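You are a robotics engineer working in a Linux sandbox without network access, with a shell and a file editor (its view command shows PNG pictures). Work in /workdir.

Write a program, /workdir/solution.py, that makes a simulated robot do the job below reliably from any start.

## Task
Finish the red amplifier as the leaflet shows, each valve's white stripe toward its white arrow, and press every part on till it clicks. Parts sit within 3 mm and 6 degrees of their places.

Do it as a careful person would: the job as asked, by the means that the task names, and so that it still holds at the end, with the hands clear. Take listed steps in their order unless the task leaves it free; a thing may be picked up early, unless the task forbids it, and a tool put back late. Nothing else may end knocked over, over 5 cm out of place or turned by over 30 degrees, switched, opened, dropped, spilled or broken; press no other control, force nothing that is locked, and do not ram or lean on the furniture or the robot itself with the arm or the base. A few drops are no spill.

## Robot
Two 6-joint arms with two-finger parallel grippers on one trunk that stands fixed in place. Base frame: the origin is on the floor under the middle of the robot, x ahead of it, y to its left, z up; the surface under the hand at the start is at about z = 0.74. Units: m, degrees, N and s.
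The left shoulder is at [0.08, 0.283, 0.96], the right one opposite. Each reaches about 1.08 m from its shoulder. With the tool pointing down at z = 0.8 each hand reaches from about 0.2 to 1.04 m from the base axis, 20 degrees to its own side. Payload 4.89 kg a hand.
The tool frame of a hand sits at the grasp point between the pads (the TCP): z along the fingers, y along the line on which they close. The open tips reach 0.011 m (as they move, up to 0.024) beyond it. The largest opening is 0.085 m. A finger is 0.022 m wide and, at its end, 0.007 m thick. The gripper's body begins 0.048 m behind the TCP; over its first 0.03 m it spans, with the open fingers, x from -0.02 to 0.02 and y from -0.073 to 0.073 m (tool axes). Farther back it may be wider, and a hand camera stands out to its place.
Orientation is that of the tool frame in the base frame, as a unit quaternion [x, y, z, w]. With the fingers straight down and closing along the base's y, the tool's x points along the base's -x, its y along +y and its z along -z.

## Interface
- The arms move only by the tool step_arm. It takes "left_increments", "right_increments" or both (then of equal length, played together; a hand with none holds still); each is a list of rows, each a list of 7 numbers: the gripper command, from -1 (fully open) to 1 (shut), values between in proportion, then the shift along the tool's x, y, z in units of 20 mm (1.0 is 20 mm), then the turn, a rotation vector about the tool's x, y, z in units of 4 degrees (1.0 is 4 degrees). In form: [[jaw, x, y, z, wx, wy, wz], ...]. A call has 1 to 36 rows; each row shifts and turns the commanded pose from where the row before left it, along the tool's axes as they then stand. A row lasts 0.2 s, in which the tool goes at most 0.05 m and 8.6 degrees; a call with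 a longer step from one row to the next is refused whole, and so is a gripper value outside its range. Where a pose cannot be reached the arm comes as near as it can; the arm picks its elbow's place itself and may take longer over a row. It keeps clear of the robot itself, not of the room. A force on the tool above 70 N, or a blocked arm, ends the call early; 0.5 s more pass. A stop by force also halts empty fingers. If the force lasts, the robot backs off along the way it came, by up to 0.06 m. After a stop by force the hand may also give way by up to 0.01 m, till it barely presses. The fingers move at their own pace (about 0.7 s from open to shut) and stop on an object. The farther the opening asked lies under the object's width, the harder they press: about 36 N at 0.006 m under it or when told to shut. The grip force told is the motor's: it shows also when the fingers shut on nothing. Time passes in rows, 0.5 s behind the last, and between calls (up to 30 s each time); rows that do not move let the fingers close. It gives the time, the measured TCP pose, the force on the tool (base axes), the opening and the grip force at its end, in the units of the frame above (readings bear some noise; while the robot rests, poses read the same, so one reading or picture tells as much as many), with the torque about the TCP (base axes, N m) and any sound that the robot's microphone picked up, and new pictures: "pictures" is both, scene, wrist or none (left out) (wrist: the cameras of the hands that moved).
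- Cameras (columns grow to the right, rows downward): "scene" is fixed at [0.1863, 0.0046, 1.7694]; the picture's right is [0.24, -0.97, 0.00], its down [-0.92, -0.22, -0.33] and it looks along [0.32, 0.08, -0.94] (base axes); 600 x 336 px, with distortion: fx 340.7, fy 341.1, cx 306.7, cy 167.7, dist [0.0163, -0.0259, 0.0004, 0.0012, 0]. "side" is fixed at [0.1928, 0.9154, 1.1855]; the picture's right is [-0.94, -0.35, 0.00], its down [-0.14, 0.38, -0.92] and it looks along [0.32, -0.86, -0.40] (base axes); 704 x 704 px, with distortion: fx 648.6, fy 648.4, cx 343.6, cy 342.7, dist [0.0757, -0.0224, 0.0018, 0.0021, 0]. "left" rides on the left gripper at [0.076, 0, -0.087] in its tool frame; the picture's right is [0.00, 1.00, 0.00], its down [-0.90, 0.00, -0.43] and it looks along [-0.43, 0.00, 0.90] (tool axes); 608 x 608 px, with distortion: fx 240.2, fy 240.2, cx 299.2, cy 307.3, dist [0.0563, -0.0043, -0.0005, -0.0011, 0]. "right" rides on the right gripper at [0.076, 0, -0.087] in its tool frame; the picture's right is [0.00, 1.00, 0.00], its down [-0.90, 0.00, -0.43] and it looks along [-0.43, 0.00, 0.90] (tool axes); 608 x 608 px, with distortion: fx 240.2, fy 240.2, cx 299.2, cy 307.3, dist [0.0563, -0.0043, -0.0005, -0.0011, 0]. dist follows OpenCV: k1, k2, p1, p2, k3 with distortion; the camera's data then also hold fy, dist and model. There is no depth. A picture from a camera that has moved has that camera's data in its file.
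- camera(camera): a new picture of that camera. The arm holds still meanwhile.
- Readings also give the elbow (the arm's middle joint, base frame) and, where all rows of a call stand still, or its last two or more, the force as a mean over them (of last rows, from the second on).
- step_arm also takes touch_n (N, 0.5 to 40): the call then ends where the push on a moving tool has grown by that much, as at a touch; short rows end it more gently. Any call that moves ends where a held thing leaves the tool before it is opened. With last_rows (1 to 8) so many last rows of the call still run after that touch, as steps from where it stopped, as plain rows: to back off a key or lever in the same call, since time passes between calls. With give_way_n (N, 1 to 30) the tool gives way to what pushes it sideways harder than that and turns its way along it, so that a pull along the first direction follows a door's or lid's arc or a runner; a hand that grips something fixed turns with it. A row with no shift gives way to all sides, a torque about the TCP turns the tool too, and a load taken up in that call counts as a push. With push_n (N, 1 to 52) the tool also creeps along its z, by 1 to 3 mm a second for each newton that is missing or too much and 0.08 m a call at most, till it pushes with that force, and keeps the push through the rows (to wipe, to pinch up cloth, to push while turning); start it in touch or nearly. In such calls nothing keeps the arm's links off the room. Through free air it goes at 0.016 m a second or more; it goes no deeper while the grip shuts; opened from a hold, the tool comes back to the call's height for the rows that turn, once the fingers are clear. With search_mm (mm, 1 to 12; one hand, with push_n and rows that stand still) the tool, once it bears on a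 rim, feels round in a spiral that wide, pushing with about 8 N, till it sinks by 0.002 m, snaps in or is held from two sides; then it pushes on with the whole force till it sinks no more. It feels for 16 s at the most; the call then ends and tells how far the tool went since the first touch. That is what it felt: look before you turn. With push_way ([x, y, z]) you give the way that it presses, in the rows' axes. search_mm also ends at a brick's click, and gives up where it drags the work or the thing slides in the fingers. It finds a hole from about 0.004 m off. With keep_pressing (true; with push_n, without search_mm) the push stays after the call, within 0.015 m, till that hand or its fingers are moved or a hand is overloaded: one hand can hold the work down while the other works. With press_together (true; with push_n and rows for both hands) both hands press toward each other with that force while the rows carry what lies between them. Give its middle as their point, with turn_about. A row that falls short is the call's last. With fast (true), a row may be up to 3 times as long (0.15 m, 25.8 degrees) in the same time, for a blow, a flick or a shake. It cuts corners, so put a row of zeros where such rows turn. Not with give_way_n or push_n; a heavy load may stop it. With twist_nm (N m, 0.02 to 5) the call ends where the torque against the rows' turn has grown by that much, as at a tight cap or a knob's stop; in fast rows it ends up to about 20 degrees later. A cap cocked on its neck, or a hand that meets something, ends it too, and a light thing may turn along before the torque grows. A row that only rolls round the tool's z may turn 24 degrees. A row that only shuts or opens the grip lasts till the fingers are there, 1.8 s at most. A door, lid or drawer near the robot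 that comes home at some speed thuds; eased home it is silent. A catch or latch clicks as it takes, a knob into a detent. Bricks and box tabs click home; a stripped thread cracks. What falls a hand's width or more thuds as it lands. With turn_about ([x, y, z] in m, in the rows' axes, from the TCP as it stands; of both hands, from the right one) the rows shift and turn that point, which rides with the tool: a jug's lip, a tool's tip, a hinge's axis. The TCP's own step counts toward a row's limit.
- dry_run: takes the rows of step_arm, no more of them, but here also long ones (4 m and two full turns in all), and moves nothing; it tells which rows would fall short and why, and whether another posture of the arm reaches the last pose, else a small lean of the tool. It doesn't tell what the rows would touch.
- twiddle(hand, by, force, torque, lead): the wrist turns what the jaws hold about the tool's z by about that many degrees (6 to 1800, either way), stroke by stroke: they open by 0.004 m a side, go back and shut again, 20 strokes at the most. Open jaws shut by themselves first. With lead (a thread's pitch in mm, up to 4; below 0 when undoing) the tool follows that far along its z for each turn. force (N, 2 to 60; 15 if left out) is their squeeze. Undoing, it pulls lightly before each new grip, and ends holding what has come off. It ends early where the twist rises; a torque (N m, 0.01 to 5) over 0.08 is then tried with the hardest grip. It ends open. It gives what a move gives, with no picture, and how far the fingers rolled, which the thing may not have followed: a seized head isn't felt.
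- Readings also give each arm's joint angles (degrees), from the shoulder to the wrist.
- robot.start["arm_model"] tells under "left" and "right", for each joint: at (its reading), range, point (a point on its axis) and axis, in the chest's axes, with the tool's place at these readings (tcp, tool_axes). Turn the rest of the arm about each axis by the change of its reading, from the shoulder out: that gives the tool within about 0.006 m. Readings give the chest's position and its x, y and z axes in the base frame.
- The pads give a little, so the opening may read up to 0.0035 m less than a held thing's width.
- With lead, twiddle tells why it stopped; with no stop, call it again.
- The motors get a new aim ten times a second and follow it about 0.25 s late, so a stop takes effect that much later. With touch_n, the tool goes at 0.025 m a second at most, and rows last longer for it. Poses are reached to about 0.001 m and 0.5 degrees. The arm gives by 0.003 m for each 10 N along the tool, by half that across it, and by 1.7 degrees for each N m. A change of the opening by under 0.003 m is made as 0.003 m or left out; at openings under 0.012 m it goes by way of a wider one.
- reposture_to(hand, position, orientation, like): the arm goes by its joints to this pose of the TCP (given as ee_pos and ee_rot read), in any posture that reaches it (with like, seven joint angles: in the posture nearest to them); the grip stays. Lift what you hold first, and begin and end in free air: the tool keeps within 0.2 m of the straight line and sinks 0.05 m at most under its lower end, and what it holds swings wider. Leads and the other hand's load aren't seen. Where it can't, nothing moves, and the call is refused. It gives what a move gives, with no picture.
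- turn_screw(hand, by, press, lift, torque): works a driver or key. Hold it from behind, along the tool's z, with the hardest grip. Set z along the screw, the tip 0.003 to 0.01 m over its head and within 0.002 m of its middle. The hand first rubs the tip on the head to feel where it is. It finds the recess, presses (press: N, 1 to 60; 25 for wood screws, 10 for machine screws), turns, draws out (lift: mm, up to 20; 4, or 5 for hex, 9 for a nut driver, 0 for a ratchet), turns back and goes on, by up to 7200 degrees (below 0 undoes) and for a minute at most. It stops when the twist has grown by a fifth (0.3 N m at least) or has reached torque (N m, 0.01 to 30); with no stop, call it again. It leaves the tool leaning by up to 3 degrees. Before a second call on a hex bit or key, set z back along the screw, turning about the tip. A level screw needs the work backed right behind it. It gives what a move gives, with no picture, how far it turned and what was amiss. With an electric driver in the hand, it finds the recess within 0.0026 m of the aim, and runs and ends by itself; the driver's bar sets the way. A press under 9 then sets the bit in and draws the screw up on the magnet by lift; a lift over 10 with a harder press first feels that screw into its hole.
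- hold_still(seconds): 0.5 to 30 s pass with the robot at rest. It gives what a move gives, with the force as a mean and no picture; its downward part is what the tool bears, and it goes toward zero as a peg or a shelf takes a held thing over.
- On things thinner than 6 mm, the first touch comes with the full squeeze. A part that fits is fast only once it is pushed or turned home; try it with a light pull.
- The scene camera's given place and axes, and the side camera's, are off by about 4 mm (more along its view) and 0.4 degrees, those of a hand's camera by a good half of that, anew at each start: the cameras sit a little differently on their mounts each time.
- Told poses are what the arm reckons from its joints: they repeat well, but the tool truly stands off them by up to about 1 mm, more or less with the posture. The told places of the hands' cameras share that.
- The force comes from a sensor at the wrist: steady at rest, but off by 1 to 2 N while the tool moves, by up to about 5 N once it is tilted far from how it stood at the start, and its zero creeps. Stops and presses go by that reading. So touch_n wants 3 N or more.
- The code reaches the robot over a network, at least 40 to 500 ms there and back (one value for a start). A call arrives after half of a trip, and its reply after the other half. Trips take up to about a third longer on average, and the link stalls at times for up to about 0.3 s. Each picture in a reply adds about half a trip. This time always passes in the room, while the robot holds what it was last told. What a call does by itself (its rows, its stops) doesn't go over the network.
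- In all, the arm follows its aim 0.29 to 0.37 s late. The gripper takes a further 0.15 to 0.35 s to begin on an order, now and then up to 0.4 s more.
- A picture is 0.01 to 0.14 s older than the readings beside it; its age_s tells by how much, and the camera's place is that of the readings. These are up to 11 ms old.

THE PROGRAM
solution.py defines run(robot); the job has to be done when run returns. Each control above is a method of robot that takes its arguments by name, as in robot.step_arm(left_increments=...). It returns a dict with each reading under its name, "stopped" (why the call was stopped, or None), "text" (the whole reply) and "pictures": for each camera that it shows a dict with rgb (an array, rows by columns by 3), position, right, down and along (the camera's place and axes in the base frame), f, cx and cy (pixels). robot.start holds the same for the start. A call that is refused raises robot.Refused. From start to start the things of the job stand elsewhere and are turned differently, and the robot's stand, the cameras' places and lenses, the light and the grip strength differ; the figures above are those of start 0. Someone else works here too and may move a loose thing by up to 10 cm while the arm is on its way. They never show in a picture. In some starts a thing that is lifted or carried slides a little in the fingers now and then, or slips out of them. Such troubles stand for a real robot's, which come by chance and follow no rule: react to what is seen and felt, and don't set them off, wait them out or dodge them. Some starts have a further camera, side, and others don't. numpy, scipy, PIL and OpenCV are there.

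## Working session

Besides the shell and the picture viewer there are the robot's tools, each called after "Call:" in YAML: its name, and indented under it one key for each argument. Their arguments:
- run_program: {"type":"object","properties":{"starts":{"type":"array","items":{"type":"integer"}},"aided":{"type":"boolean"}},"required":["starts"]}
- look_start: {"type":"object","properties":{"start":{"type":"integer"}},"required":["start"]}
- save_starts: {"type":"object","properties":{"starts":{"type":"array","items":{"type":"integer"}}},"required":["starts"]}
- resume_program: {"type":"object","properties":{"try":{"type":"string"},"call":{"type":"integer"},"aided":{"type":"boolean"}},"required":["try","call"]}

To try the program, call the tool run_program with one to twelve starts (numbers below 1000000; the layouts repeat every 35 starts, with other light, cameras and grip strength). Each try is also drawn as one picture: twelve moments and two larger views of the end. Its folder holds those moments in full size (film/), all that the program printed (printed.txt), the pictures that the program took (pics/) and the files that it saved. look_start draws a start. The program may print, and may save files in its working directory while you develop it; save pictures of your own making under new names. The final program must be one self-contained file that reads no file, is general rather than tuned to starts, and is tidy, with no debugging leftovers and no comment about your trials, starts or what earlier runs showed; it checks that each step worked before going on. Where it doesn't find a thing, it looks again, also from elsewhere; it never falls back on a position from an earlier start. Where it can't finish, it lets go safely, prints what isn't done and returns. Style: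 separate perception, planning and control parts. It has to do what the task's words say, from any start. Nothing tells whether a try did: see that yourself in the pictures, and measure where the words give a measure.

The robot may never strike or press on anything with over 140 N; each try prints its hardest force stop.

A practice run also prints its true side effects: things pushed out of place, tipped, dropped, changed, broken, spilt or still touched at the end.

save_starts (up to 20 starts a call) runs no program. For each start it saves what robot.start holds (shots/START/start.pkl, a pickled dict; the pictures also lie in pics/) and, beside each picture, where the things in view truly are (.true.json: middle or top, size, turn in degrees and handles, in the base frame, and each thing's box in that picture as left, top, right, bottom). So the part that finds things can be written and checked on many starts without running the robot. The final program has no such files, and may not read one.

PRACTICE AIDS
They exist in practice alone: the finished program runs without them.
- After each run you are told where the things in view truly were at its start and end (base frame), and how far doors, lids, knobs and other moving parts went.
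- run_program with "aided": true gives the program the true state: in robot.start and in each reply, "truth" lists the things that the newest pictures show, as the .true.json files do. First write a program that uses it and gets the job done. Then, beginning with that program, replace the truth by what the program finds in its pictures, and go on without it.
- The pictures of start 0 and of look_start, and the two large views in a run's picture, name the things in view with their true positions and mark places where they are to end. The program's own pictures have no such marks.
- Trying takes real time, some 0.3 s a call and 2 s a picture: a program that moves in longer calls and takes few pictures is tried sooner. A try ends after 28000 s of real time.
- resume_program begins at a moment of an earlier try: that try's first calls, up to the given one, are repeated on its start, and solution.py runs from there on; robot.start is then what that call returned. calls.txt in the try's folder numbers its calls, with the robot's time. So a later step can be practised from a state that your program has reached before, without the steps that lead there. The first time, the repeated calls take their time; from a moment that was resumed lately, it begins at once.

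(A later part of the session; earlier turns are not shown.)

Call:
run_program:
  starts: [14,15,16,20,21,22]
  aided: true

```text
start 14: the program ran to its end; ended at 1609 s after 890 calls; force stops 0; side effects: none; picture: runs/035_start14/film.png
truly, at the start (base frame, m): headphone amplifier middle [0.578, -0.023, 0.784], turned 18.0 degrees; short valve middle [0.587, 0.287, 0.75], turned 2.0 degrees; tall valve middle [0.505, 0.24, 0.782], turned 74.0 degrees; tall valve middle [0.487, 0.116, 0.75], turned 162.0 degrees; short valve shield middle [0.478, 0.175, 0.77], turned 80.0 degrees; tall valve shield middle [0.326, 0.282, 0.756], turned 124.0 degrees; tall valve shield middle [0.666, 0.223, 0.756], turned 44.0 degrees; volume knob middle [0.452, -0.201, 0.759], turned 111.0 degrees; tone knob middle [0.515, -0.244, 0.759], turned 72.0 degrees; jack adapter middle [0.564, -0.266, 0.779], turned -94.0 degrees; amplifier leaflet middle [0.828, -0.064, 0.873], turned -93.0 degrees; knob board middle [0.494, -0.261, 0.761], turned -94.0 degrees; valve board middle [0.505, 0.205, 0.747], turned -90.0 degrees; recorder foot joint middle [0.43, 0.48, 0.762], turned -90.0 degrees; recorder case middle [0.585, 0.56, 0.749], turned -90.0 degrees
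truly, at the end (base frame, m): headphone amplifier middle [0.578, -0.023, 0.784], turned 18.0 degrees; short valve middle [0.576, -0.017, 0.801], turned 16.0 degrees; tall valve middle [0.515, -0.036, 0.812], turned 18.0 degrees; tall valve middle [0.637, 0.003, 0.812], turned 18.0 degrees; short valve shield middle [0.576, -0.017, 0.808], turned 137.0 degrees; tall valve shield middle [0.515, -0.036, 0.819], turned 78.0 degrees; tall valve shield middle [0.637, 0.003, 0.819], turned -163.0 degrees; volume knob middle [0.533, -0.091, 0.794], turned 35.0 degrees; tone knob middle [0.594, -0.072, 0.794], turned -59.0 degrees; jack adapter middle [0.655, -0.052, 0.782], turned -115.0 degrees; recorder foot joint middle [0.43, 0.48, 0.762], turned -90.0 degrees; recorder middle joint middle [0.367, 0.555, 0.76], turned -90.0 degrees; recorder head joint middle [0.43, 0.597, 0.763], turned -90.0 degrees; recorder rest middle [0.4, 0.555, 0.746], turned -90.0 degrees; recorder case middle [0.585, 0.56, 0.749], turned -90.0 degrees; knob board middle [0.494, -0.261, 0.761], turned -94.0 degrees

start 15: the program ran to its end; ended at 2029 s after 973 calls; force stops 0; side effects: none; picture: runs/035_start15/film.png
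truly, at the start (base frame, m): headphone amplifier middle [0.632, -0.04, 0.784], turned -104.0 degrees; short valve middle [0.49, 0.12, 0.75], turned 175.0 degrees; tall valve middle [0.428, 0.193, 0.75], turned 176.0 degrees; tall valve middle [0.683, 0.246, 0.75], turned -103.0 degrees; short valve shield middle [0.544, 0.14, 0.77], turned 79.0 degrees; tall valve shield middle [0.549, 0.2, 0.77], turned -63.0 degrees; tall valve shield middle [0.57, 0.307, 0.756], turned 119.0 degrees; volume knob middle [0.541, -0.2, 0.759], turned -11.0 degrees; tone knob middle [0.458, -0.328, 0.749], turned 54.0 degrees; jack adapter middle [0.625, -0.255, 0.779], turned -90.0 degrees; recorder foot joint middle [0.48, 0.48, 0.762], turned -90.0 degrees; valve board middle [0.555, 0.205, 0.747], turned -90.0 degrees; recorder case middle [0.635, 0.56, 0.749], turned -90.0 degrees; knob board middle [0.555, -0.255, 0.761], turned -90.0 degrees; recorder head joint middle [0.48, 0.597, 0.763], turned -90.0 degrees; recorder rest middle [0.45, 0.555, 0.746], turned -90.0 degrees
truly, at the end (base frame, m): headphone amplifier middle [0.632, -0.04, 0.784], turned -104.0 degrees; short valve middle [0.639, -0.041, 0.801], turned -107.0 degrees; tall valve middle [0.623, -0.103, 0.812], turned -104.0 degrees; tall valve middle [0.655, 0.021, 0.812], turned -104.0 degrees; short valve shield middle [0.639, -0.041, 0.808], turned 135.0 degrees; tall valve shield middle [0.655, 0.021, 0.819], turned 44.0 degrees; tall valve shield middle [0.623, -0.103, 0.819], turned -76.0 degrees; volume knob middle [0.598, 0.035, 0.794], turned -40.0 degrees; tone knob middle [0.583, -0.027, 0.794], turned -149.0 degrees; jack adapter middle [0.567, -0.089, 0.782], turned 147.0 degrees; recorder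 foot joint middle [0.48, 0.48, 0.762], turned -90.0 degrees; recorder middle joint middle [0.417, 0.555, 0.76], turned -90.0 degrees; recorder head joint middle [0.48, 0.597, 0.763], turned -90.0 degrees; recorder rest middle [0.45, 0.555, 0.746], turned -90.0 degrees; recorder case middle [0.635, 0.56, 0.749], turned -90.0 degrees; knob board middle [0.555, -0.255, 0.761], turned -90.0 degrees

start 16: the program ran to its end; ended at 1858 s after 824 calls; force stops 0; side effects: none; picture: runs/035_start16/film.png
truly, at the start (base frame, m): headphone amplifier middle [0.451, 0.009, 0.784], turned 178.0 degrees; short valve middle [0.444, 0.165, 0.75], turned -90.0 degrees; tall valve middle [0.557, 0.158, 0.75], turned -106.0 degrees; tall valve middle [0.575, 0.29, 0.782], turned -90.0 degrees; short valve shield middle [0.443, 0.373, 0.756], turned 69.0 degrees; tall valve shield middle [0.571, 0.248, 0.77], turned -92.0 degrees; tall valve shield middle [0.631, 0.17, 0.756], turned -23.0 degrees; volume knob middle [0.599, -0.147, 0.759], turned 111.0 degrees; tone knob middle [0.479, -0.274, 0.754], turned -76.0 degrees; jack adapter middle [0.574, -0.203, 0.779], turned -90.0 degrees; valve board middle [0.505, 0.255, 0.747], turned -90.0 degrees; knob board middle [0.504, -0.204, 0.761], turned -90.0 degrees; recorder foot joint middle [0.43, 0.53, 0.762], turned -90.0 degrees; recorder case middle [0.585, 0.61, 0.749], turned -90.0 degrees; amplifier leaflet middle [0.813, 0.125, 0.873], turned -99.0 degrees; recorder head joint middle [0.43, 0.647, 0.763], turned -90.0 degrees
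truly, at the end (base frame, m): headphone amplifier middle [0.451, 0.009, 0.784], turned 178.0 degrees; short valve middle [0.45, 0.002, 0.801], turned 179.0 degrees; tall valve middle [0.514, 0.001, 0.812], turned 178.0 degrees; tall valve middle [0.386, 0.004, 0.811], turned -180.0 degrees; short valve shield middle [0.45, 0.002, 0.808], turned 89.0 degrees; tall valve shield middle [0.514, 0.001, 0.819], turned 164.0 degrees; tall valve shield middle [0.386, 0.004, 0.819], turned 58.0 degrees; volume knob middle [0.516, 0.059, 0.794], turned 28.0 degrees; tone knob middle [0.452, 0.06, 0.794], turned -136.0 degrees; jack adapter middle [0.388, 0.062, 0.782], turned -174.0 degrees; recorder foot joint middle [0.43, 0.53, 0.762], turned -90.0 degrees; recorder middle joint middle [0.367, 0.605, 0.76], turned -90.0 degrees; recorder head joint middle [0.43, 0.647, 0.763], turned -90.0 degrees; recorder rest middle [0.4, 0.605, 0.746], turned -90.0 degrees; recorder case middle [0.585, 0.61, 0.749], turned -90.0 degrees; valve board middle [0.505, 0.255, 0.747], turned -90.0 degrees

start 20: the program ran to its end; ended at 2496 s after 1194 calls; force stops 0; side effects: none; picture: runs/035_start20/film.png
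truly, at the start (base frame, m): headphone amplifier middle [0.497, 0.07, 0.784], turned -104.0 degrees; short valve middle [0.507, 0.344, 0.771], turned -98.0 degrees; tall valve middle [0.628, 0.275, 0.75], turned -31.0 degrees; tall valve middle [0.366, 0.365, 0.75], turned 158.0 degrees; short valve shield middle [0.609, 0.386, 0.763], turned 126.0 degrees; tall valve shield middle [0.407, 0.256, 0.77], turned 87.0 degrees; tall valve shield middle [0.498, 0.309, 0.77], turned 33.0 degrees; volume knob middle [0.391, -0.145, 0.755], turned 95.0 degrees; tone knob middle [0.382, -0.094, 0.752], turned 99.0 degrees; jack adapter middle [0.569, -0.17, 0.779], turned -98.0 degrees; knob board middle [0.5, -0.16, 0.761], turned -98.0 degrees; recorder case middle [0.585, 0.66, 0.749], turned -90.0 degrees; recorder foot joint middle [0.43, 0.58, 0.762], turned -90.0 degrees; amplifier leaflet middle [0.835, 0.036, 0.873], turned -98.0 degrees; recorder head joint middle [0.43, 0.697, 0.763], turned -90.0 degrees; recorder rest middle [0.4, 0.655, 0.746], turned -90.0 degrees
truly, at the end (base frame, m): headphone amplifier middle [0.497, 0.07, 0.784], turned -104.0 degrees; short valve middle [0.504, 0.069, 0.801], turned -103.0 degrees; tall valve middle [0.519, 0.131, 0.812], turned -104.0 degrees; tall valve middle [0.488, 0.006, 0.812], turned -102.0 degrees; short valve shield middle [0.504, 0.069, 0.808], turned -120.0 degrees; tall valve shield middle [0.519, 0.131, 0.819], turned -88.0 degrees; tall valve shield middle [0.488, 0.006, 0.819], turned 92.0 degrees; volume knob middle [0.462, 0.144, 0.794], turned -122.0 degrees; tone knob middle [0.447, 0.082, 0.794], turned 131.0 degrees; jack adapter middle [0.432, 0.02, 0.782], turned 136.0 degrees; recorder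 foot joint middle [0.43, 0.58, 0.762], turned -90.0 degrees; recorder middle joint middle [0.367, 0.655, 0.76], turned -90.0 degrees; recorder rest middle [0.4, 0.655, 0.746], turned -90.0 degrees; recorder head joint middle [0.43, 0.697, 0.763], turned -90.0 degrees; valve board middle [0.502, 0.309, 0.747], turned -98.0 degrees; recorder case middle [0.585, 0.66, 0.749], turned -90.0 degrees

start 21: the program ran to its end; ended at 1815 s after 888 calls; force stops 0; side effects: none; picture: runs/035_start21/film.png
truly, at the start (base frame, m): headphone amplifier middle [0.499, -0.031, 0.784], turned 8.0 degrees; short valve middle [0.499, 0.292, 0.75], turned -18.0 degrees; tall valve middle [0.377, 0.192, 0.75], turned 73.0 degrees; tall valve middle [0.617, 0.121, 0.75], turned 0.0 degrees; short valve shield middle [0.579, 0.301, 0.763], turned 29.0 degrees; tall valve shield middle [0.414, 0.142, 0.77], turned 139.0 degrees; tall valve shield middle [0.5, 0.217, 0.77], turned -101.0 degrees; volume knob middle [0.425, -0.216, 0.759], turned 30.0 degrees; tone knob middle [0.545, -0.18, 0.752], turned -30.0 degrees; jack adapter middle [0.523, -0.261, 0.779], turned -103.0 degrees; valve board middle [0.505, 0.205, 0.747], turned -90.0 degrees; knob board middle [0.454, -0.245, 0.761], turned -103.0 degrees; recorder foot joint middle [0.43, 0.48, 0.762], turned -90.0 degrees; amplifier leaflet middle [0.826, 0.031, 0.873], turned -75.0 degrees; recorder case middle [0.585, 0.56, 0.749], turned -90.0 degrees; recorder rest middle [0.4, 0.555, 0.746], turned -90.0 degrees
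truly, at the end (base frame, m): headphone amplifier middle [0.499, -0.031, 0.784], turned 8.0 degrees; short valve middle [0.498, -0.024, 0.801], turned 7.0 degrees; tall valve middle [0.434, -0.034, 0.812], turned 10.0 degrees; tall valve middle [0.561, -0.015, 0.812], turned 9.0 degrees; short valve shield middle [0.498, -0.024, 0.808], turned -20.0 degrees; tall valve shield middle [0.434, -0.034, 0.819], turned -22.0 degrees; tall valve shield middle [0.561, -0.015, 0.819], turned 37.0 degrees; volume knob middle [0.443, -0.091, 0.794], turned 128.0 degrees; tone knob middle [0.506, -0.082, 0.794], turned -96.0 degrees; jack adapter middle [0.569, -0.072, 0.782], turned -177.0 degrees; recorder foot joint middle [0.43, 0.48, 0.762], turned -90.0 degrees; recorder middle joint middle [0.367, 0.555, 0.76], turned -90.0 degrees; recorder head joint middle [0.43, 0.597, 0.763], turned -90.0 degrees; recorder rest middle [0.4, 0.555, 0.746], turned -90.0 degrees; recorder case middle [0.585, 0.56, 0.749], turned -90.0 degrees; knob board middle [0.454, -0.245, 0.761], turned -103.0 degrees

start 22: the program ran to its end; ended at 2055 s after 951 calls; force stops 0; side effects: none; picture: runs/035_start22/film.png
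truly, at the start (base frame, m): headphone amplifier middle [0.37, -0.142, 0.784], turned -178.0 degrees; short valve middle [0.416, 0.017, 0.75], turned 149.0 degrees; tall valve middle [0.385, 0.14, 0.782], turned -90.0 degrees; tall valve middle [0.48, 0.194, 0.75], turned 81.0 degrees; short valve shield middle [0.368, 0.223, 0.756], turned 92.0 degrees; tall valve shield middle [0.462, 0.054, 0.77], turned 107.0 degrees; tall valve shield middle [0.513, -0.096, 0.756], turned -112.0 degrees; volume knob middle [0.551, -0.415, 0.759], turned 95.0 degrees; tone knob middle [0.406, -0.35, 0.759], turned -151.0 degrees; jack adapter middle [0.567, -0.362, 0.779], turned -91.0 degrees; knob board middle [0.497, -0.361, 0.761], turned -91.0 degrees; amplifier leaflet middle [0.77, -0.213, 0.873], turned -106.0 degrees; valve board middle [0.455, 0.105, 0.747], turned -90.0 degrees
truly, at the end (base frame, m): headphone amplifier middle [0.37, -0.142, 0.784], turned -178.0 degrees; short valve middle [0.37, -0.149, 0.801], turned -176.0 degrees; tall valve middle [0.306, -0.151, 0.812], turned -177.0 degrees; tall valve middle [0.434, -0.147, 0.812], turned -176.0 degrees; short valve shield middle [0.37, -0.149, 0.808], turned 91.0 degrees; tall valve shield middle [0.434, -0.147, 0.819], turned -163.0 degrees; tall valve shield middle [0.306, -0.151, 0.819], turned -131.0 degrees; volume knob middle [0.432, -0.089, 0.794], turned 92.0 degrees; tone knob middle [0.368, -0.091, 0.794], turned 136.0 degrees; jack adapter middle [0.304, -0.092, 0.782], turned -107.0 degrees; recorder head joint middle [0.379, 0.497, 0.763], turned -90.0 degrees; recorder foot joint middle [0.379, 0.38, 0.762], turned -90.0 degrees; recorder middle joint middle [0.317, 0.455, 0.76],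 turned -90.0 degrees; recorder rest middle [0.35, 0.455, 0.746], turned -90.0 degrees; recorder case middle [0.535, 0.46, 0.749], turned -90.0 degrees; knob board middle [0.497, -0.361, 0.761], turned -91.0 degrees
```

```bash
cd /workdir/dev; python sl.py 035_ | grep -v "LOOSE\|feel 36\|tug False\|recover" | head -120
```

```text
== 035_start14
 [90-95 p21 t184] put_down short valve [665.4 354.6 750.7] [0.86 0.51 0. ] 0.30
 [166-167 p34 t315] check_amplifier True 0.49 err [1. -0.3] -0.5
 feel 5 True [-0.3 -0.1 0.1] [-1. -1. 1.]
 [311-319 p52 t590] put_down tall valve [440.6 354.7 750.5] [0.87 -0.49 0. ] 0.30
 disc 1.5 -> 0.1
 [571-603 p93 t1119] fit False left tall shield
 [776-777 p126 t1419] check_amplifier True 0.38 err [0.6 0.1] -0.5
SEATED 9 -0,-1,1 yaw-2 | 0,0,1 yaw+0 | 0,-1,1 yaw+0 | -0,-1,0 | 0,0,-0 | 0,-1,-0 | 0,0,0 | 0,-1,0 | 0,-0,0
END real 1265 cpu 325 sim 1609 calls 890 pics 142
== 035_start15
 [90-95 p21 t209] put_down short valve [455.3 40.4 751.1] [-0.87 0.5 -0. ] 0.30
 [158-158 p32 t331] fit False short valve
 [170-170 p36 t358] fit False short valve
 [170-178 p36 t382] put_down short valve [454.4 41.2 763.8] [-0. -0. 1.] 0.30
 disc 1.9 -> 0.6
 [203-216 p43 t461] inspect left short valve [0.6 0. 27.7] [-0. 0. -1.] 5.15 x128 err [0.2 1.1 -0.2] tilt 48 yaw -147.0
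 seek [-1.4 0.6 -6.1] 
 [402-407 p67 t860] put_down tall valve [455.4 354. 750.5] [-1. 0. -0.] 0.30
 [558-571 p93 t1188] inspect right short shield [-1.1 0. 27.5] [0. 0. -1.] -0.11 x90 err [-0.4 6.1 -5.3] tilt 46 yaw 10.0
 seek [-1.5 -1.6 -11.9] 
 [662-698 p108 t1463] fit False left tall shield
 holes 0.13 0.25
SEATED 9 -1,0,1 yaw-3 | -1,1,1 yaw+0 | -1,-0,1 yaw+0 | -1,0,0 | -1,1,-0 | -1,-0,-0 | -1,-0,0 | -1,0,0 | -1,-0,0
END real 1483 cpu 356 sim 2028 calls 973 pics 157
== 035_start16
 [90-95 p21 t226] put_down short valve [546. 414.1 750.1] [0.86 0.51 0. ] 0.30
 [512-544 p88 t1257] fit False left tall shield
 [628-641 p105 t1466] inspect right tall shield [-0.2 0. 33.2] [-0.01 0. -1. ] 0.21 x90 err [0.1 4.3 -0. ] tilt 43 yaw -36.0
 seek [-1.2 -2.6 -47.5] 
SEATED 9 1,0,1 yaw+1 | 1,-1,1 yaw+0 | 1,0,-0 yaw+2 | 1,0,0 | 1,-1,-0 | 1,0,-0 | 1,-1,0 | 1,-0,0 | 1,0,0
END real 1379 cpu 326 sim 1857 calls 824 pics 137
== 035_start20
 disc 1.3 -> 0.2
 [87-100 p25 t211] inspect left short valve [0.2 0. 31.3] [-0. 0. -1.] 5.22 x-128 err [-0.5 0.6 -0.1] tilt 47 yaw 146.0
 twist 5.4 0.86 true 5.6 [-1. -1. 0.] 0
 ! call 669 None stopped in row 4 (right hand): the held thing left the tool; the commanded pose is now the measured one
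Setback: the right arm was stopped on its way: stopped in row 4 (right hand): the held thing left the tool; the commanded pose is now the measured one.
the volume knob slipped out of the right hand
 [673-688 p111 t1428] map_table 1.23 1.05 1.13 1.34 wall 0.993 err [-0.9 -0.9] 0.4
 [688-702 p115 t1455] search volume knob 1 jack adapter 0.57 | tone knob 0.53 | volume knob 0.46
 [739-739 p123 t1550] hand_over None None
 [739-747 p123 t1578] put_down volume knob [739. -260.1 748.6] [-0. -0. -1.] 0.30
 ! call 844 None stopped in row 2 (right hand): the arm was blocked; the commanded pose is now the measured one
Setback: the right arm was stopped on its way: stopped in row 2 (right hand): the arm was blocked; the commanded pose is now the measured one.
 [849-855 p131 t1782] put_down volume knob [694.4 384.4 748.9] [-0. 0. 1.] 0.30
 [858-874 p135 t1807] map_table 1.23 1.04 1.14 1.34 wall 0.993 err [-0.9 -0.9] 0.4
 [918-919 p145 t1911] check_amplifier True 0.48 err [-0.4 -0.4] 0.3
 [928-942 p149 t1945] search tone knob 0 tone knob 0.46 | jack adapter 0.44
 [979-979 p157 t2032] hand_over None None
 [979-987 p157 t2059] put_down tone knob [694.5 -259.4 753.7] [-0.01 1. 0. ] 0.30
 ! call 1012 None stopped in row 2 (right hand): the held thing left the tool; the commanded pose is now the measured one
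Setback: the tone knob slipped out of the right hand.
 [1015-1030 p164 t2150] map_table 1.17 1.05 1.13 1.34 wall 0.998 err [-0.4 -1.2] 0.3
 [1030-1044 p168 t2178] search tone knob 1 jack adapter 0.57 | tone knob 0.55
Setback: the right hand missed the tone knob.
 [1071-1086 p175 t2266] map_table 1.21 1.05 1.13 1.35 wall 0.993 err [-0.4 -0.5] 0.4
 [1086-1098 p179 t2286] search tone knob 2 tone knob 0.54 | jack adapter 0.41
SEATED 9 -1,0,1 yaw+1 | -1,-0,1 yaw+0 | 0,-0,1 yaw+2 | -1,0,0 | -1,-0,-0 | 0,-0,-0 | 1,-1,0 | 0,-0,0 | 0,0,0
END real 1783 cpu 520 sim 2496 calls 1194 pics 195
== 035_start21
 [90-95 p21 t203] put_down short valve [425. 354.5 750.3] [0.49 0.87 0. ] 0.30
 [318-323 p54 t678] put_down tall valve [679.4 353.8 751.5] [1. 0.01 -0. ] 0.30
 [757-762 p125 t1579] put_down tone knob [649.9 -230. 751.7] [-0.01 1. -0. ] 0.30
SEATED 9 -0,0,1 yaw-1 | -1,-1,1 yaw+2 | -0,0,1 yaw+1 | -0,0,0 | -1,-1,-0 | -0,0,-0 | 0,-1,0 | -0,-0,0 | -0,1,0
END real 1398 cpu 354 sim 1814 calls 888 pics 146
== 035_start22
 [0-16 p4 t19] map_table 1.21 1.13 0.78 1.49 wall 0.948 err [-3.1 1.7] -0.4
 ! call 92 None stopped in row 2 (left hand): the held thing left the tool; the commanded pose is now the measured one
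Setback: the short valve slipped out of the left hand.
 [95-110 p25 t225] map_table 1.33 1.15 1.08 1.48 wall 0.943 err [-0.9 -0.2] -0.2
 twist 3.2 0.88 true 3.4 [-0. -0. -1.] 0
 [266-271 p49 t597] put_down tall valve [545.6 265. 750.7] [0.86 0.51 0. ] 0.30
 [370-382 p67 t822] look_closely left NOT tall valve [376.5 249.8 748.5] [-1. -0.05 0.01] 0.25 err [-8.5 109.8 -33.5] tilt 0 yaw -90.0
 twist 0.2 0.68 true 0.2 [-0. 0. -0.] 0
 ! call 720 None stopped in row 2 (right hand): the held thing left the tool; the commanded pose is now the measured one
Setback: the volume knob slipped out of the right hand.
 [722-737 p124 t1603] map_table 1.08 1.15 1.06 1.53 wall 0.943 err [-1.4 -0.2] -0.4
 [737-749 p128 t1626] search volume knob 0 tone knob 0.56 | jack adapter 0.56 | volume knob 0.47
SEATED 9 0,-0,1 yaw+2 | 0,0,1 yaw+2 | 0,-0,1 yaw+1 | 0,-0,0 | 0,0,-0 | 0,-0,-0 | 0,0,0 | 0,-0,0 | 0,-1,0
END real 1680 cpu 506 sim 2054 calls 951 pics 159
```

```bash
cd /workdir/dev; cat mk.sh; wc -l src/*; cat src/00_head* src/05_pose* src/10_shapes* src/12_parts*
```

```text
cd /workdir/dev; cat src/*.py "$@" > ../solution.py; python -c "import ast;ast.parse(open('/workdir/solution.py').read())"
    63 src/00_head.py
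    41 src/05_pose.py
   113 src/10_shapes.py
   104 src/12_parts.py
   190 src/20_view.py
   275 src/22_match.py
    92 src/24_parts.py
   165 src/26_held.py
   104 src/28_bench.py
   130 src/30_body.py
   116 src/32_grasp.py
   113 src/34_plan.py
   148 src/50_arm.py
   390 src/60_job.py
  2044 total
"""Finish the valve amplifier: valves, shields, knobs and the jack adapter, in the leaflet's order.

The file has four parts: the shapes of the things, perception, planning and control.
Lengths are in metres and angles in degrees, all in the base frame unless said otherwise.
"""
from copy import copy
from dataclasses import dataclass, replace
from functools import lru_cache
from itertools import cycle, groupby, islice, product

import cv2
import numpy as np
from scipy.ndimage import distance_transform_edt, gaussian_filter, gaussian_filter1d, map_coordinates
from scipy.optimize import least_squares
from scipy.spatial.transform import Rotation

MM = 0.001
UP = np.array([0.0, 0.0, 1.0])
ASKEW = np.array([0.61, 0.73, 0.31])    # a direction that no axis of interest takes
TABLE, TABLE_DEPTH = 0.74, 0.7
HANDS = ("left", "right")
SIDE = {"left": 1, "right": -1}
OTHER = {"left": "right", "right": "left"}


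def unit(v):
    v = np.asarray(v, float)
    return v / np.maximum(np.linalg.norm(v, axis=-1, keepdims=True), 1e-12)


def dot(a, b):
    return np.sum(a * b, axis=-1)


def turn(axis, angle):
    """Rotation matrices about axes by angles; both may be stacks."""
    return Rotation.from_rotvec(unit(axis) * np.radians(angle)[..., None]).as_matrix()


def frame(z, x):
    """Rotation matrices with the given z axis and an x axis as near to x as can be."""
    z, x = np.broadcast_arrays(unit(z), np.asarray(x, float))
    x = unit(x - z * dot(x, z)[..., None])
    return np.stack([x, np.cross(z, x), z], axis=-1)


def direction(bearing, lean=90.0):
    """Unit vectors that lean from straight up toward a bearing."""
    b, t = np.broadcast_arrays(np.radians(bearing), np.radians(lean))
    return np.stack([np.sin(t) * np.cos(b), np.sin(t) * np.sin(b), np.cos(t)], axis=-1)


def bearing_of(v):
    return np.degrees(np.arctan2(v[..., 1], v[..., 0]))


def angle_between(a, b):
    return np.degrees(np.arccos(np.clip(dot(unit(a), unit(b)), -1, 1)))


def wrap(angle):
    return (angle + 180) % 360 - 180

class Placed:
    """What has a centre and a rotation. Both may be stacks."""

    @property
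    def axis(self):
        return self.rotation[..., 2]

    def at(self, points):
        """Points given in its own frame, in the base frame."""
        points = np.asarray(points, float)
        return (self.centre if points.ndim == 1 else self.centre[..., None, :]) + points @ self.rotation.mT

    def local(self, points):
        return (points - self.centre) @ self.rotation

    def shifted(self, shift):
        return replace(self, centre=self.centre + shift)

    def ahead(self, distance):
        return self.shifted(self.axis * distance)

    def rolled(self, angle):
        return replace(self, rotation=self.rotation @ turn(UP, angle))

    def inverse(self):
        return Pose(-np.einsum("...ji,...j->...i", self.rotation, self.centre), self.rotation.mT)

    def __matmul__(self, inner):
        return replace(inner, centre=self.centre + np.einsum("...ij,...j->...i", self.rotation, inner.centre),
                       rotation=self.rotation @ inner.rotation)


@dataclass(eq=False)
class Pose(Placed):
    centre: np.ndarray
    rotation: np.ndarray

    def __getitem__(self, index):
        return Pose(self.centre[index], self.rotation[index])



# ---------------------------------------------------------------------------------------------
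# Shapes of the things. Their figures are given in mm, in each thing's own frame.
# A sample is a row: point, tangent, and the way along z that it must face to be seen (or zero).
# ---------------------------------------------------------------------------------------------

def line(a, b, n):
    a, b = np.array(a, float), np.array(b, float)
    return [[*(a + (b - a) * (i + 0.5) / n) * MM, *unit(b - a), 0] for i in range(n)]


def polygon(corners, z, n):
    return [s for a, b in zip(corners, [*corners[1:], corners[0]]) for s in line((*a, z), (*b, z), n)]


def rectangle(x0, x1, y0, y1, z, n):
    return polygon([(x0, y0), (x1, y0), (x1, y1), (x0, y1)], z, n)


def arc(centre, radius, n, span=(0, 360), facing=0):
    angles = span[0] + (np.arange(n) + 0.5) / n * (span[1] - span[0])
    return [[*(centre + radius * direction(a)) * MM, *direction(a + 90), facing] for a in angles]


def spots(xs, ys, zs, facing=0):
    return [[*np.multiply(point, MM), 0, 0, 0, facing] for point in product(xs, ys, zs)]


class Shape:
    """What a thing looks like and what room it takes.

    A cue is (layer of the picture, weight seen side-on, weight seen along z, samples). A fixture is made of
    boxes (x0, x1, y0, y1, z0, z1). A round part has a radius and a length; its z runs from foot to head.
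    """

    def __init__(self, name, cues, boxes=(), radius=0.0, length=0.0):
        self.name, self.radius, self.length = name, radius * MM, length * MM
        self.boxes = np.reshape(boxes, (-1, 3, 2)) * MM
        self.cues = {}
        for layer, side_on, end_on, samples in cues:
            rows = [[*sample, side_on / len(samples), end_on / len(samples)] for sample in samples]
            self.cues[layer] = np.float32([*self.cues.get(layer, []), *rows])


def fixture(name, edges, colours, boxes):
    return Shape(name, [(layer, weight, weight, samples) for layer, weight, samples in [("edge", 1.1, edges), *colours]],
                 boxes)


DECK, RIM = 43, 55.5
SOCKET_X, SOCKET_Y, CONTROL_Y = (-64, 0, 64), 7, -51

AMPLIFIER_OUTLINE = (
    rectangle(-105, 105, -90, 90, DECK, 20)
    + [s for x, y in product((-97, 97), (-82, 82)) for s in arc((x, y, 44.6), 2.5, 8)]
    + [s for x in SOCKET_X for s in polygon([(x, -10.3), (x - 4, -18.9), (x + 4, -18.9)], 43.3, 3)]
    + [s for x in SOCKET_X for s in arc((x, SOCKET_Y, RIM), 13.1, 16)]
    + [s for x in SOCKET_X[:2] for s in arc((x, CONTROL_Y, 45.8), 6.35, 6, span=(-30, 330))]
    + arc((64, CONTROL_Y, 45.7), 8.7, 16))
AMPLIFIER_BOXES = [(-105, 105, -90, 90, 0, DECK), (-78, 78, 48, 88, 0, 88), (-77, 77, -6, 20, 0, RIM),
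                   (-72, 72, -58, -44, 0, 57)]
AMPLIFIER = fixture("amplifier", AMPLIFIER_OUTLINE,
                    [("red", 1.0, spots((-92, -32, 32, 92), (-62, -25, 25), [DECK])),
                     ("red", -0.5, spots((-60, -20, 20, 60), (60, 72), [88]))], AMPLIFIER_BOXES)
AMPLIFIER_EDGES = fixture("amplifier", AMPLIFIER_OUTLINE, [], AMPLIFIER_BOXES)


def board(name, x, y, z, edges, colours=(), boxes=()):
    around = spots((-x - 12, x + 12), (-70, 0, 70), [z]) + spots((-40, 0, 40), (-y - 12, y + 12), [z])
    return fixture(name, rectangle(-x, x, -y, y, z, 16) + edges,
                   [("wood", 0.7, spots(np.linspace(8 - x, x - 8, 4), np.linspace(8 - y, y - 8, 5), [z])),
                    ("wood", -0.7, around), *colours], [(-x, x, -y, y, 0, z), *boxes])


VALVE_BOARD = board("valve board", 70, 105, 14, [s for y in (-70, 0, 70) for s in arc((-35, y, 14), 7, 6)])
KNOB_BOARD = board("knob board", 60, 100, 10, rectangle(-20, 20, 50, 90, 42, 5),
                   [("gold", 0.25, spots((-3, 3), (67, 73), [55]))], [(-20, 20, 50, 90, 0, 42)])


def leaflet():
    """A card that leans back by 30 degrees. Its origin lies under its lowest middle picture."""
    lean = turn([1, 0, 0], 60)

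    def on_card(samples):
        return [[*(lean @ s[:3] - [0, 0.02, 0]), *(lean @ s[3:6]), 0] for s in samples]

    return fixture("leaflet", on_card(rectangle(-210, 210, 3, 305, 0, 16) + rectangle(96, 175.5, 14, 82, 0, 5)),
                   [("red", 1, on_card(spots((-150, -125, -15, 10, 120, 145), (28, 115, 203), [0]))),
                    ("red", -1, on_card(spots((-195, -70, 75, 195), (28, 115, 203), [0])))],
                   [(-210, 210, z * 0.577 - 21, 175, 0, z + 19) for z in range(0, 265, 19)])


LEAFLET = leaflet()


# A round part is drawn as seen from its +x side.

def flanks(radius, z0, z1, n, taper=0.0):
    return [s for side in (-1, 1) for s in line((0, side * radius, z0), (0, side * (radius - taper), z1), n)]


def hatch(x, half_width, count, z0, z1, n):
    return [s for y in np.linspace(-half_width, half_width, count) for s in line((x, y, z0), (x, y, z1), n)]


def near_arcs(radius, zs, n):
    return [s for z in zs for s in arc((0, 0, z), radius, n, (-75, 75))]


def far_arc(radius, z, n):
    return arc((0, 0, z), radius, n, (90, 270), np.sign(z))


def valve(name, length):
    h = length / 2
    plate = np.linspace(22 - h, h - 19, 4)
    return Shape(name, [
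        ("edge", 0.40, 0.40, flanks(10.5, 8 - h, h - 8, 8)),
        ("edge", 0.77, 0.22, flanks(10.3, h - 7.5, h - 3, 2, 2.5) + flanks(7.8, h - 3, h, 2, 5.5)),
        ("edge", 0.33, 0.30, near_arcs(10, [h - 7.5], 6)),
        ("edge", 0.03, 0.89, far_arc(10.3, h - 7.5, 6)),
        ("edge", 0.33, 0.28, flanks(6.3, 19 - h, h - 16, 4)),
        ("edge", 0.35, 0.08, flanks(5.8, 1 - h, 17 - h, 3)),
        ("edge", 0.15, -0.05, flanks(2, 1 - h, 17 - h, 3)),
        ("edge", 0.71, 0.42, near_arcs(10, [7 - h], 6)),
        ("edge", 0.36, -0.01, near_arcs(6, [-h], 4)),
        ("edge", 0.52, 0.26, near_arcs(9.3, [19 - h], 4)),
        ("edge", 0.34, 0.10, near_arcs(10.5, [20 - h], 6)),
        ("edge", -0.28, -0.17, near_arcs(9, plate, 2)),
        ("edge", 0.42, 0.21, hatch(9, 7, 5, 21 - h, h - 8, 4)),
        ("edge", -0.22, -0.15, flanks(10.5, -h - 16, -h - 3, 2) + flanks(6, -h - 16, -h - 3, 2)),
        ("edge", -0.26, -0.03, flanks(10.5, h - 3, h + 2, 2)),
        ("bright line", 0.26, -0.08, near_arcs(9.3, [18 - h], 6)),
        ("bright line", 0.19, 0.25, near_arcs(9.3, [h - 15], 6)),
        ("bright line", 0.60, 0.23, flanks(5.5, 1 - h, 17 - h, 3) + flanks(2, 1 - h, 17 - h, 3)),
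        ("dark line", 0.31, 0.16, hatch(3, 6, 7, -h, 7 - h, 2)),
        ("dark", 0.08, 0.21, spots([2], (-5, 0, 5), (h - 6, h - 3))),
        ("dark", -0.24, -0.24, spots([0], (-3, 3), (4 - h, 9 - h, 14 - h))),
        ("stark", 0.31, 0.21, spots([2], (-4, 0, 4), (h - 12, h - 7, h - 3))),
        ("stark", -0.28, 0.12, spots([0], (-4, 4), (h + 6, h + 12))),
        ("stark", -0.18, -0.02, spots([0], (-4, 4), (-h - 5, -h - 10))),
        ("white", 0.21, -0.12, spots([9], (-6, -2, 2, 6), np.linspace(22 - h, h - 8, 3))),
        ("white", 0.22, 0.12, spots([7], (-4, 0, 4), [h - 4])),
        ("white", -0.31, -0.27, spots([9], (-6, -2, 2, 6), (8 - h, 14 - h))),
        ("white", -0.39, -0.18, spots([0], (-17, 17), plate) + spots([0], (-4, 4), (h + 10, -h - 7))),
        ("busy", 0.57, 0.45, spots([0], (-4, 4), (4 - h, 12 - h))),
        ("busy", 0.47, 0.50, spots([0], (-4, 4), (h - 12, h - 4))),
        ("busy", 0.58, 0.51, spots([0], (-4, 4), plate)),
        ("busy", -0.38, -0.11, spots([0], (-20, 20), plate) + spots([0], (-4, 4), (h + 13, -h - 10))),
        ("busy", -0.28, 0.24, spots([0], (-4, 4), (h + 6, h + 10))),
        ("tinted", -0.48, -0.03, spots([0], (-3, 3), plate)),
        ("seen", -1.25, -1.01, spots([0], [0], (-h, -h / 3, h / 3, h))),
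    ], radius=10.5, length=length)


def shield(name, length):
    h = length / 2
    plain = np.linspace(17 - h, h - 14, 4)
    return Shape(name, [
        ("edge", 0.43, 0.33, flanks(16, -h, h, 10)),
        ("edge", 0.50, 0.33, near_arcs(16, [h], 8)),
        ("edge", 0.09, 0.16, far_arc(16, h, 8)),
        ("edge", 0.40, 0.27, near_arcs(16, [-h], 8)),
        ("edge", 0.07, 0.10, far_arc(16, -h, 8)),
        ("edge", 0.18, 0.24, arc((0, 0, h), 5.5, 6, facing=1)),
        ("edge", -0.25, -0.04, near_arcs(16, plain, 3)),
        ("edge", 0.28, 0.06, line((15, -5, 14 - h), (15, -5, h - 11), 3) + line((15, 5, 14 - h), (15, 5, h - 11), 3)),
        ("edge", -0.30, -0.17, flanks(16, h + 3, h + 16, 2) + flanks(16, -h - 16, -h - 3, 2)),
        ("dark line", 0.45, 0.20, near_arcs(16, [12.5 - h], 6)),
        ("dark line", 0.42, 0.23, near_arcs(16, (h - 6.2, h - 9.3), 6)),
        ("dark line", -0.46, -0.14, near_arcs(16, (5 - h, 8 - h), 4)),
        ("dark line", -0.29, -0.07, near_arcs(16, [h - 14], 6)),
        ("bright line", 0.02, -0.01, near_arcs(16, [h - 7.7], 6)),
        ("pale", 0.18, 0.06, spots([15], (-6, 0, 6), np.linspace(4 - h, h - 3, 4))),
        ("tinted", -0.11, 0.02, spots([15], (-6, 0, 6), np.linspace(4 - h, h - 3, 4))),
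        ("dark", 0.11, 0.16, spots((-2, 2), [0], [h], 1)),
        ("dark", 0.11, 0.18, spots((-7, 7), (-7, 7), [-h], -1)),
        ("dark", -0.20, -0.15, spots((-7, 7), (-7, 7), [h], 1)),
        ("busy", 0.14, 0.07, spots([15], (-5, 5), (h - 8, 12 - h))),
        ("busy", 0.06, 0.03, spots([0], (-25, 25), plain)),
        ("seen", -0.62, -0.44, spots([0], (-14, 14), (-h, 0, h))),
    ], radius=16, length=length)


def knob(name, radius, colour):
    inner = (-0.45 * radius, 0.45 * radius)
    return Shape(name, [
        ("edge", 0.44, 0.40, flanks(radius, -9, 9, 5)),
        ("edge", 0.54, 0.49, near_arcs(radius, [9], 10)),
        ("edge", 0.46, 0.60, far_arc(radius, 9, 10)),
        ("edge", 0.44, 0.40, near_arcs(radius, [-9], 10)),
        ("edge", 0.14, 0.18, far_arc(radius, -9, 10)),
        ("edge", 0.13, 0.11, arc((0, 0, -9), 4, 8, facing=-1)),
        ("edge", -0.07, -0.14, arc((0, 0, 9), 4, 8, facing=1)),
        (colour, 0.23, 0.20, spots(inner, inner, [7])),
        (colour, -0.04, -0.08, spots([0.8 * radius], inner, (-4, 4))),
        ("tinted", -0.13, -0.15, spots(inner, inner, [7])),
        ("busy", -0.17, -0.35, spots((-3, 3), (-3, 3), [9], 1)),
        ("busy", 0.00, 0.02, spots((-3, 3), (-3, 3), [-9], -1)),
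        ("seen", -0.47, -0.51, spots((-radius, radius), (-radius, radius), [0])),
    ], radius=radius, length=18)


SHORT_VALVE, TALL_VALVE = valve("short valve", 49), valve("tall valve", 71)
SHORT_SHIELD, TALL_SHIELD = shield("short shield", 50), shield("tall shield", 72)
VOLUME_KNOB, TONE_KNOB = knob("volume knob", 17, "pale"), knob("tone knob", 12, "dark")
JACK = Shape("jack adapter", [
    ("edge", 0.8, 0.8, flanks(6.3, 4, 27, 6) + near_arcs(6.3, [27], 10) + far_arc(6.3, 27, 10)),
    ("edge", 0.3, 0.0, flanks(3.2, -24, 2, 5) + near_arcs(6.3, [4], 4)),
    ("edge", -0.2, 0.0, flanks(6.3, -12, 1, 3) + flanks(6.3, 30, 40, 3)),
    ("edge", 0.1, 0.1, arc((0, 0, 27), 1.8, 6, facing=1)),
    ("gold", 0.5, 0.5, spots([3], (-3, 3), (8, 14, 20))),
    ("gold", -0.3, -0.3, spots([0], (-11, 11), (8, 20))),
    ("seen", -0.3, -0.3, spots([0], [0], (4, 27))),
], radius=6.3, length=54)
VALVES, SHIELDS, KNOBS = (SHORT_VALVE, TALL_VALVE), (SHORT_SHIELD, TALL_SHIELD), (VOLUME_KNOB, TONE_KNOB)
KIT = [SHORT_VALVE, TALL_VALVE, TALL_VALVE, SHORT_SHIELD, TALL_SHIELD, TALL_SHIELD, VOLUME_KNOB, TONE_KNOB, JACK]
```

```bash
cd /workdir/dev; cat src/50_arm* 
```

```text
# ---------------------------------------------------------------------------------------------
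# Control
# ---------------------------------------------------------------------------------------------

HEADROOM = 0.125    # nothing but the leaflet stands higher over the table


class Setback(Exception):
    """A step did not work out; it may be tried again."""


class Arm:
    """One arm with its gripper and camera. Every move starts from the pose that was last measured."""

    def __init__(self, robot, hand):
        self.robot, self.hand, self.reply = robot, hand, robot.start
        self.opening = FULLY_OPEN
        self.mount = np.zeros(6)
        self.held = None    # the part in the fingers, placed in the tool frame
        self.clicked = False

    def read(self, name):
        return np.array(self.reply[f"{self.hand}_{name}"], float)

    @property
    def pose(self):
        return Pose(self.read("ee_pos"), Rotation.from_quat(self.read("ee_rot")).as_matrix())

    @property
    def width(self):
        return float(np.clip(self.read("gripper_width"), 0, FULLY_OPEN))

    @property
    def balls(self):
        return np.vstack([gripper_balls(self.width), *([part_balls(self.held)] if self.held else [])])

    def rows(self, poses):
        jaw, rows = 1 - 2 * self.opening / FULLY_OPEN, []
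        for before, after in zip([self.pose, *poses], poses):
            step = before.inverse() @ after
            rows.append([jaw, *step.centre / 0.02, *Rotation.from_matrix(step.rotation).as_rotvec(degrees=True) / 4])
        return np.array(rows).tolist()

    def play(self, poses, **options):
        """Go through poses; tell whether the robot stopped early."""
        rows = self.rows(list(poses))
        for first in range(0, len(rows), 36):
            self.reply = self.robot.step_arm(**{f"{self.hand}_increments": rows[first:first + 36]}, **options)
            self.clicked |= any(sound in str(self.reply.get("heard")) for sound in ("snap", "click"))
            if self.held and self.width < 4 * MM:
                name, self.held = self.held.shape.name, None
                raise Setback(f"the {name} slipped out of the {self.hand} hand")
            if self.reply["stopped"]:
                return True
        return False

    def path(self, waypoints, *strides):
        return [pose for a, b in zip([self.pose, *waypoints], waypoints) for pose in glide(self.hand, a, b, *strides)]

    def can_follow(self, waypoints):
        try:
            answer = self.robot.dry_run(**{f"{self.hand}_increments": self.rows(self.path(waypoints, 0.12, 30))})
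        except self.robot.Refused:
            return False
        return "fall short" not in answer["text"]

    def move(self, *waypoints):
        """Go through free air: briskly where the tool is high or backs away, else ready to stop at a touch."""
        poses, balls = self.path(waypoints), self.balls

        def is_risky(step):
            before, after = step
            way = unit(after.centre - before.centre)
            return room(after, balls, []) < HEADROOM and way[2] < 0.95 and dot(way, after.axis) > -0.95

        for risky, steps in groupby(zip([self.pose, *poses], poses), is_risky):
            if self.play([after for _, after in steps], **({"touch_n": 12} if risky else {})):
                raise Setback(f"the {self.hand} arm was stopped on its way: {self.reply['stopped']}")
        if np.linalg.norm(self.pose.centre - waypoints[-1].centre) > 0.012:
            raise Setback(f"the {self.hand} arm fell short")

    def travel(self, goals, things):
        """Go to the first of the goals to which there is a clear way; tell which it was."""
        for index, goal in enumerate(goals):
            for route in plan_routes(self.hand, self.pose, goal, self.balls, things):
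                if self.can_follow(route):
                    self.move(*route)
                    return index
        raise Setback(f"the {self.hand} arm found no clear way")

    def settle(self, goal):
        """Go to a pose nearby and take out what error is left."""
        for _ in range(3):
            error = self.pose.inverse() @ goal
            if np.linalg.norm(error.centre) < 0.25 * MM and Rotation.from_matrix(error.rotation).magnitude() < 0.004:
                return
            self.move(goal)

    def feel(self, goal, force=4.0, step=0.004):
        """Go toward a pose; tell whether the tool touched something on the way."""
        return self.play(self.path([goal], step), touch_n=force)

    def seek(self):
        """Feel round in a spiral, with a light push, till the held part sinks past the rim on which it stands."""
        self.play([self.pose] * 2, push_n=8, search_mm=4)

    def press(self, goal, force=30.0):
        """Press toward a pose, which the arm's give keeps it from, and ease off."""
        unloaded = self.read("ft_force")
        self.feel(goal, force, 0.002)
        for _ in range(3):
            load = (self.read("ft_force") - unloaded)[2]
            if load > 3:
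                self.play([self.pose.shifted(UP * load / 3500)])

    def tug(self):
        """Pull lightly on the held part; tell whether it holds fast."""
        unloaded = self.read("ft_force")
        self.play([self.pose.shifted(3 * MM * UP)])
        return (unloaded - self.read("ft_force"))[2] > 4

    def grip(self, opening):
        self.opening = float(np.clip(opening, 0, FULLY_OPEN))
        self.play([self.pose])

    def open(self):
        if self.opening < FULLY_OPEN or self.width < FULLY_OPEN - 3 * MM:
            self.grip(FULLY_OPEN)

    def take(self, part, width):
        """Shut the fingers on a part, if they meet something of the right width."""
        opening = self.opening
        self.grip(0)
        if not -4 * MM < self.width - width < 4 * MM:
            self.grip(opening)
            raise Setback(f"the {self.hand} hand missed the {part.shape.name}")
        self.held = self.pose.inverse() @ part

    def let_go(self, play=0.014):
        """Open the fingers a little; tell where the part was left."""
        part, self.held = self.pose @ self.held, None
        self.grip(self.width + play)
        return part

    def look(self, rows=CLEAR_ROWS):
        return View(self.robot.camera(camera=self.hand)["pictures"][self.hand], self.mount, rows)
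```

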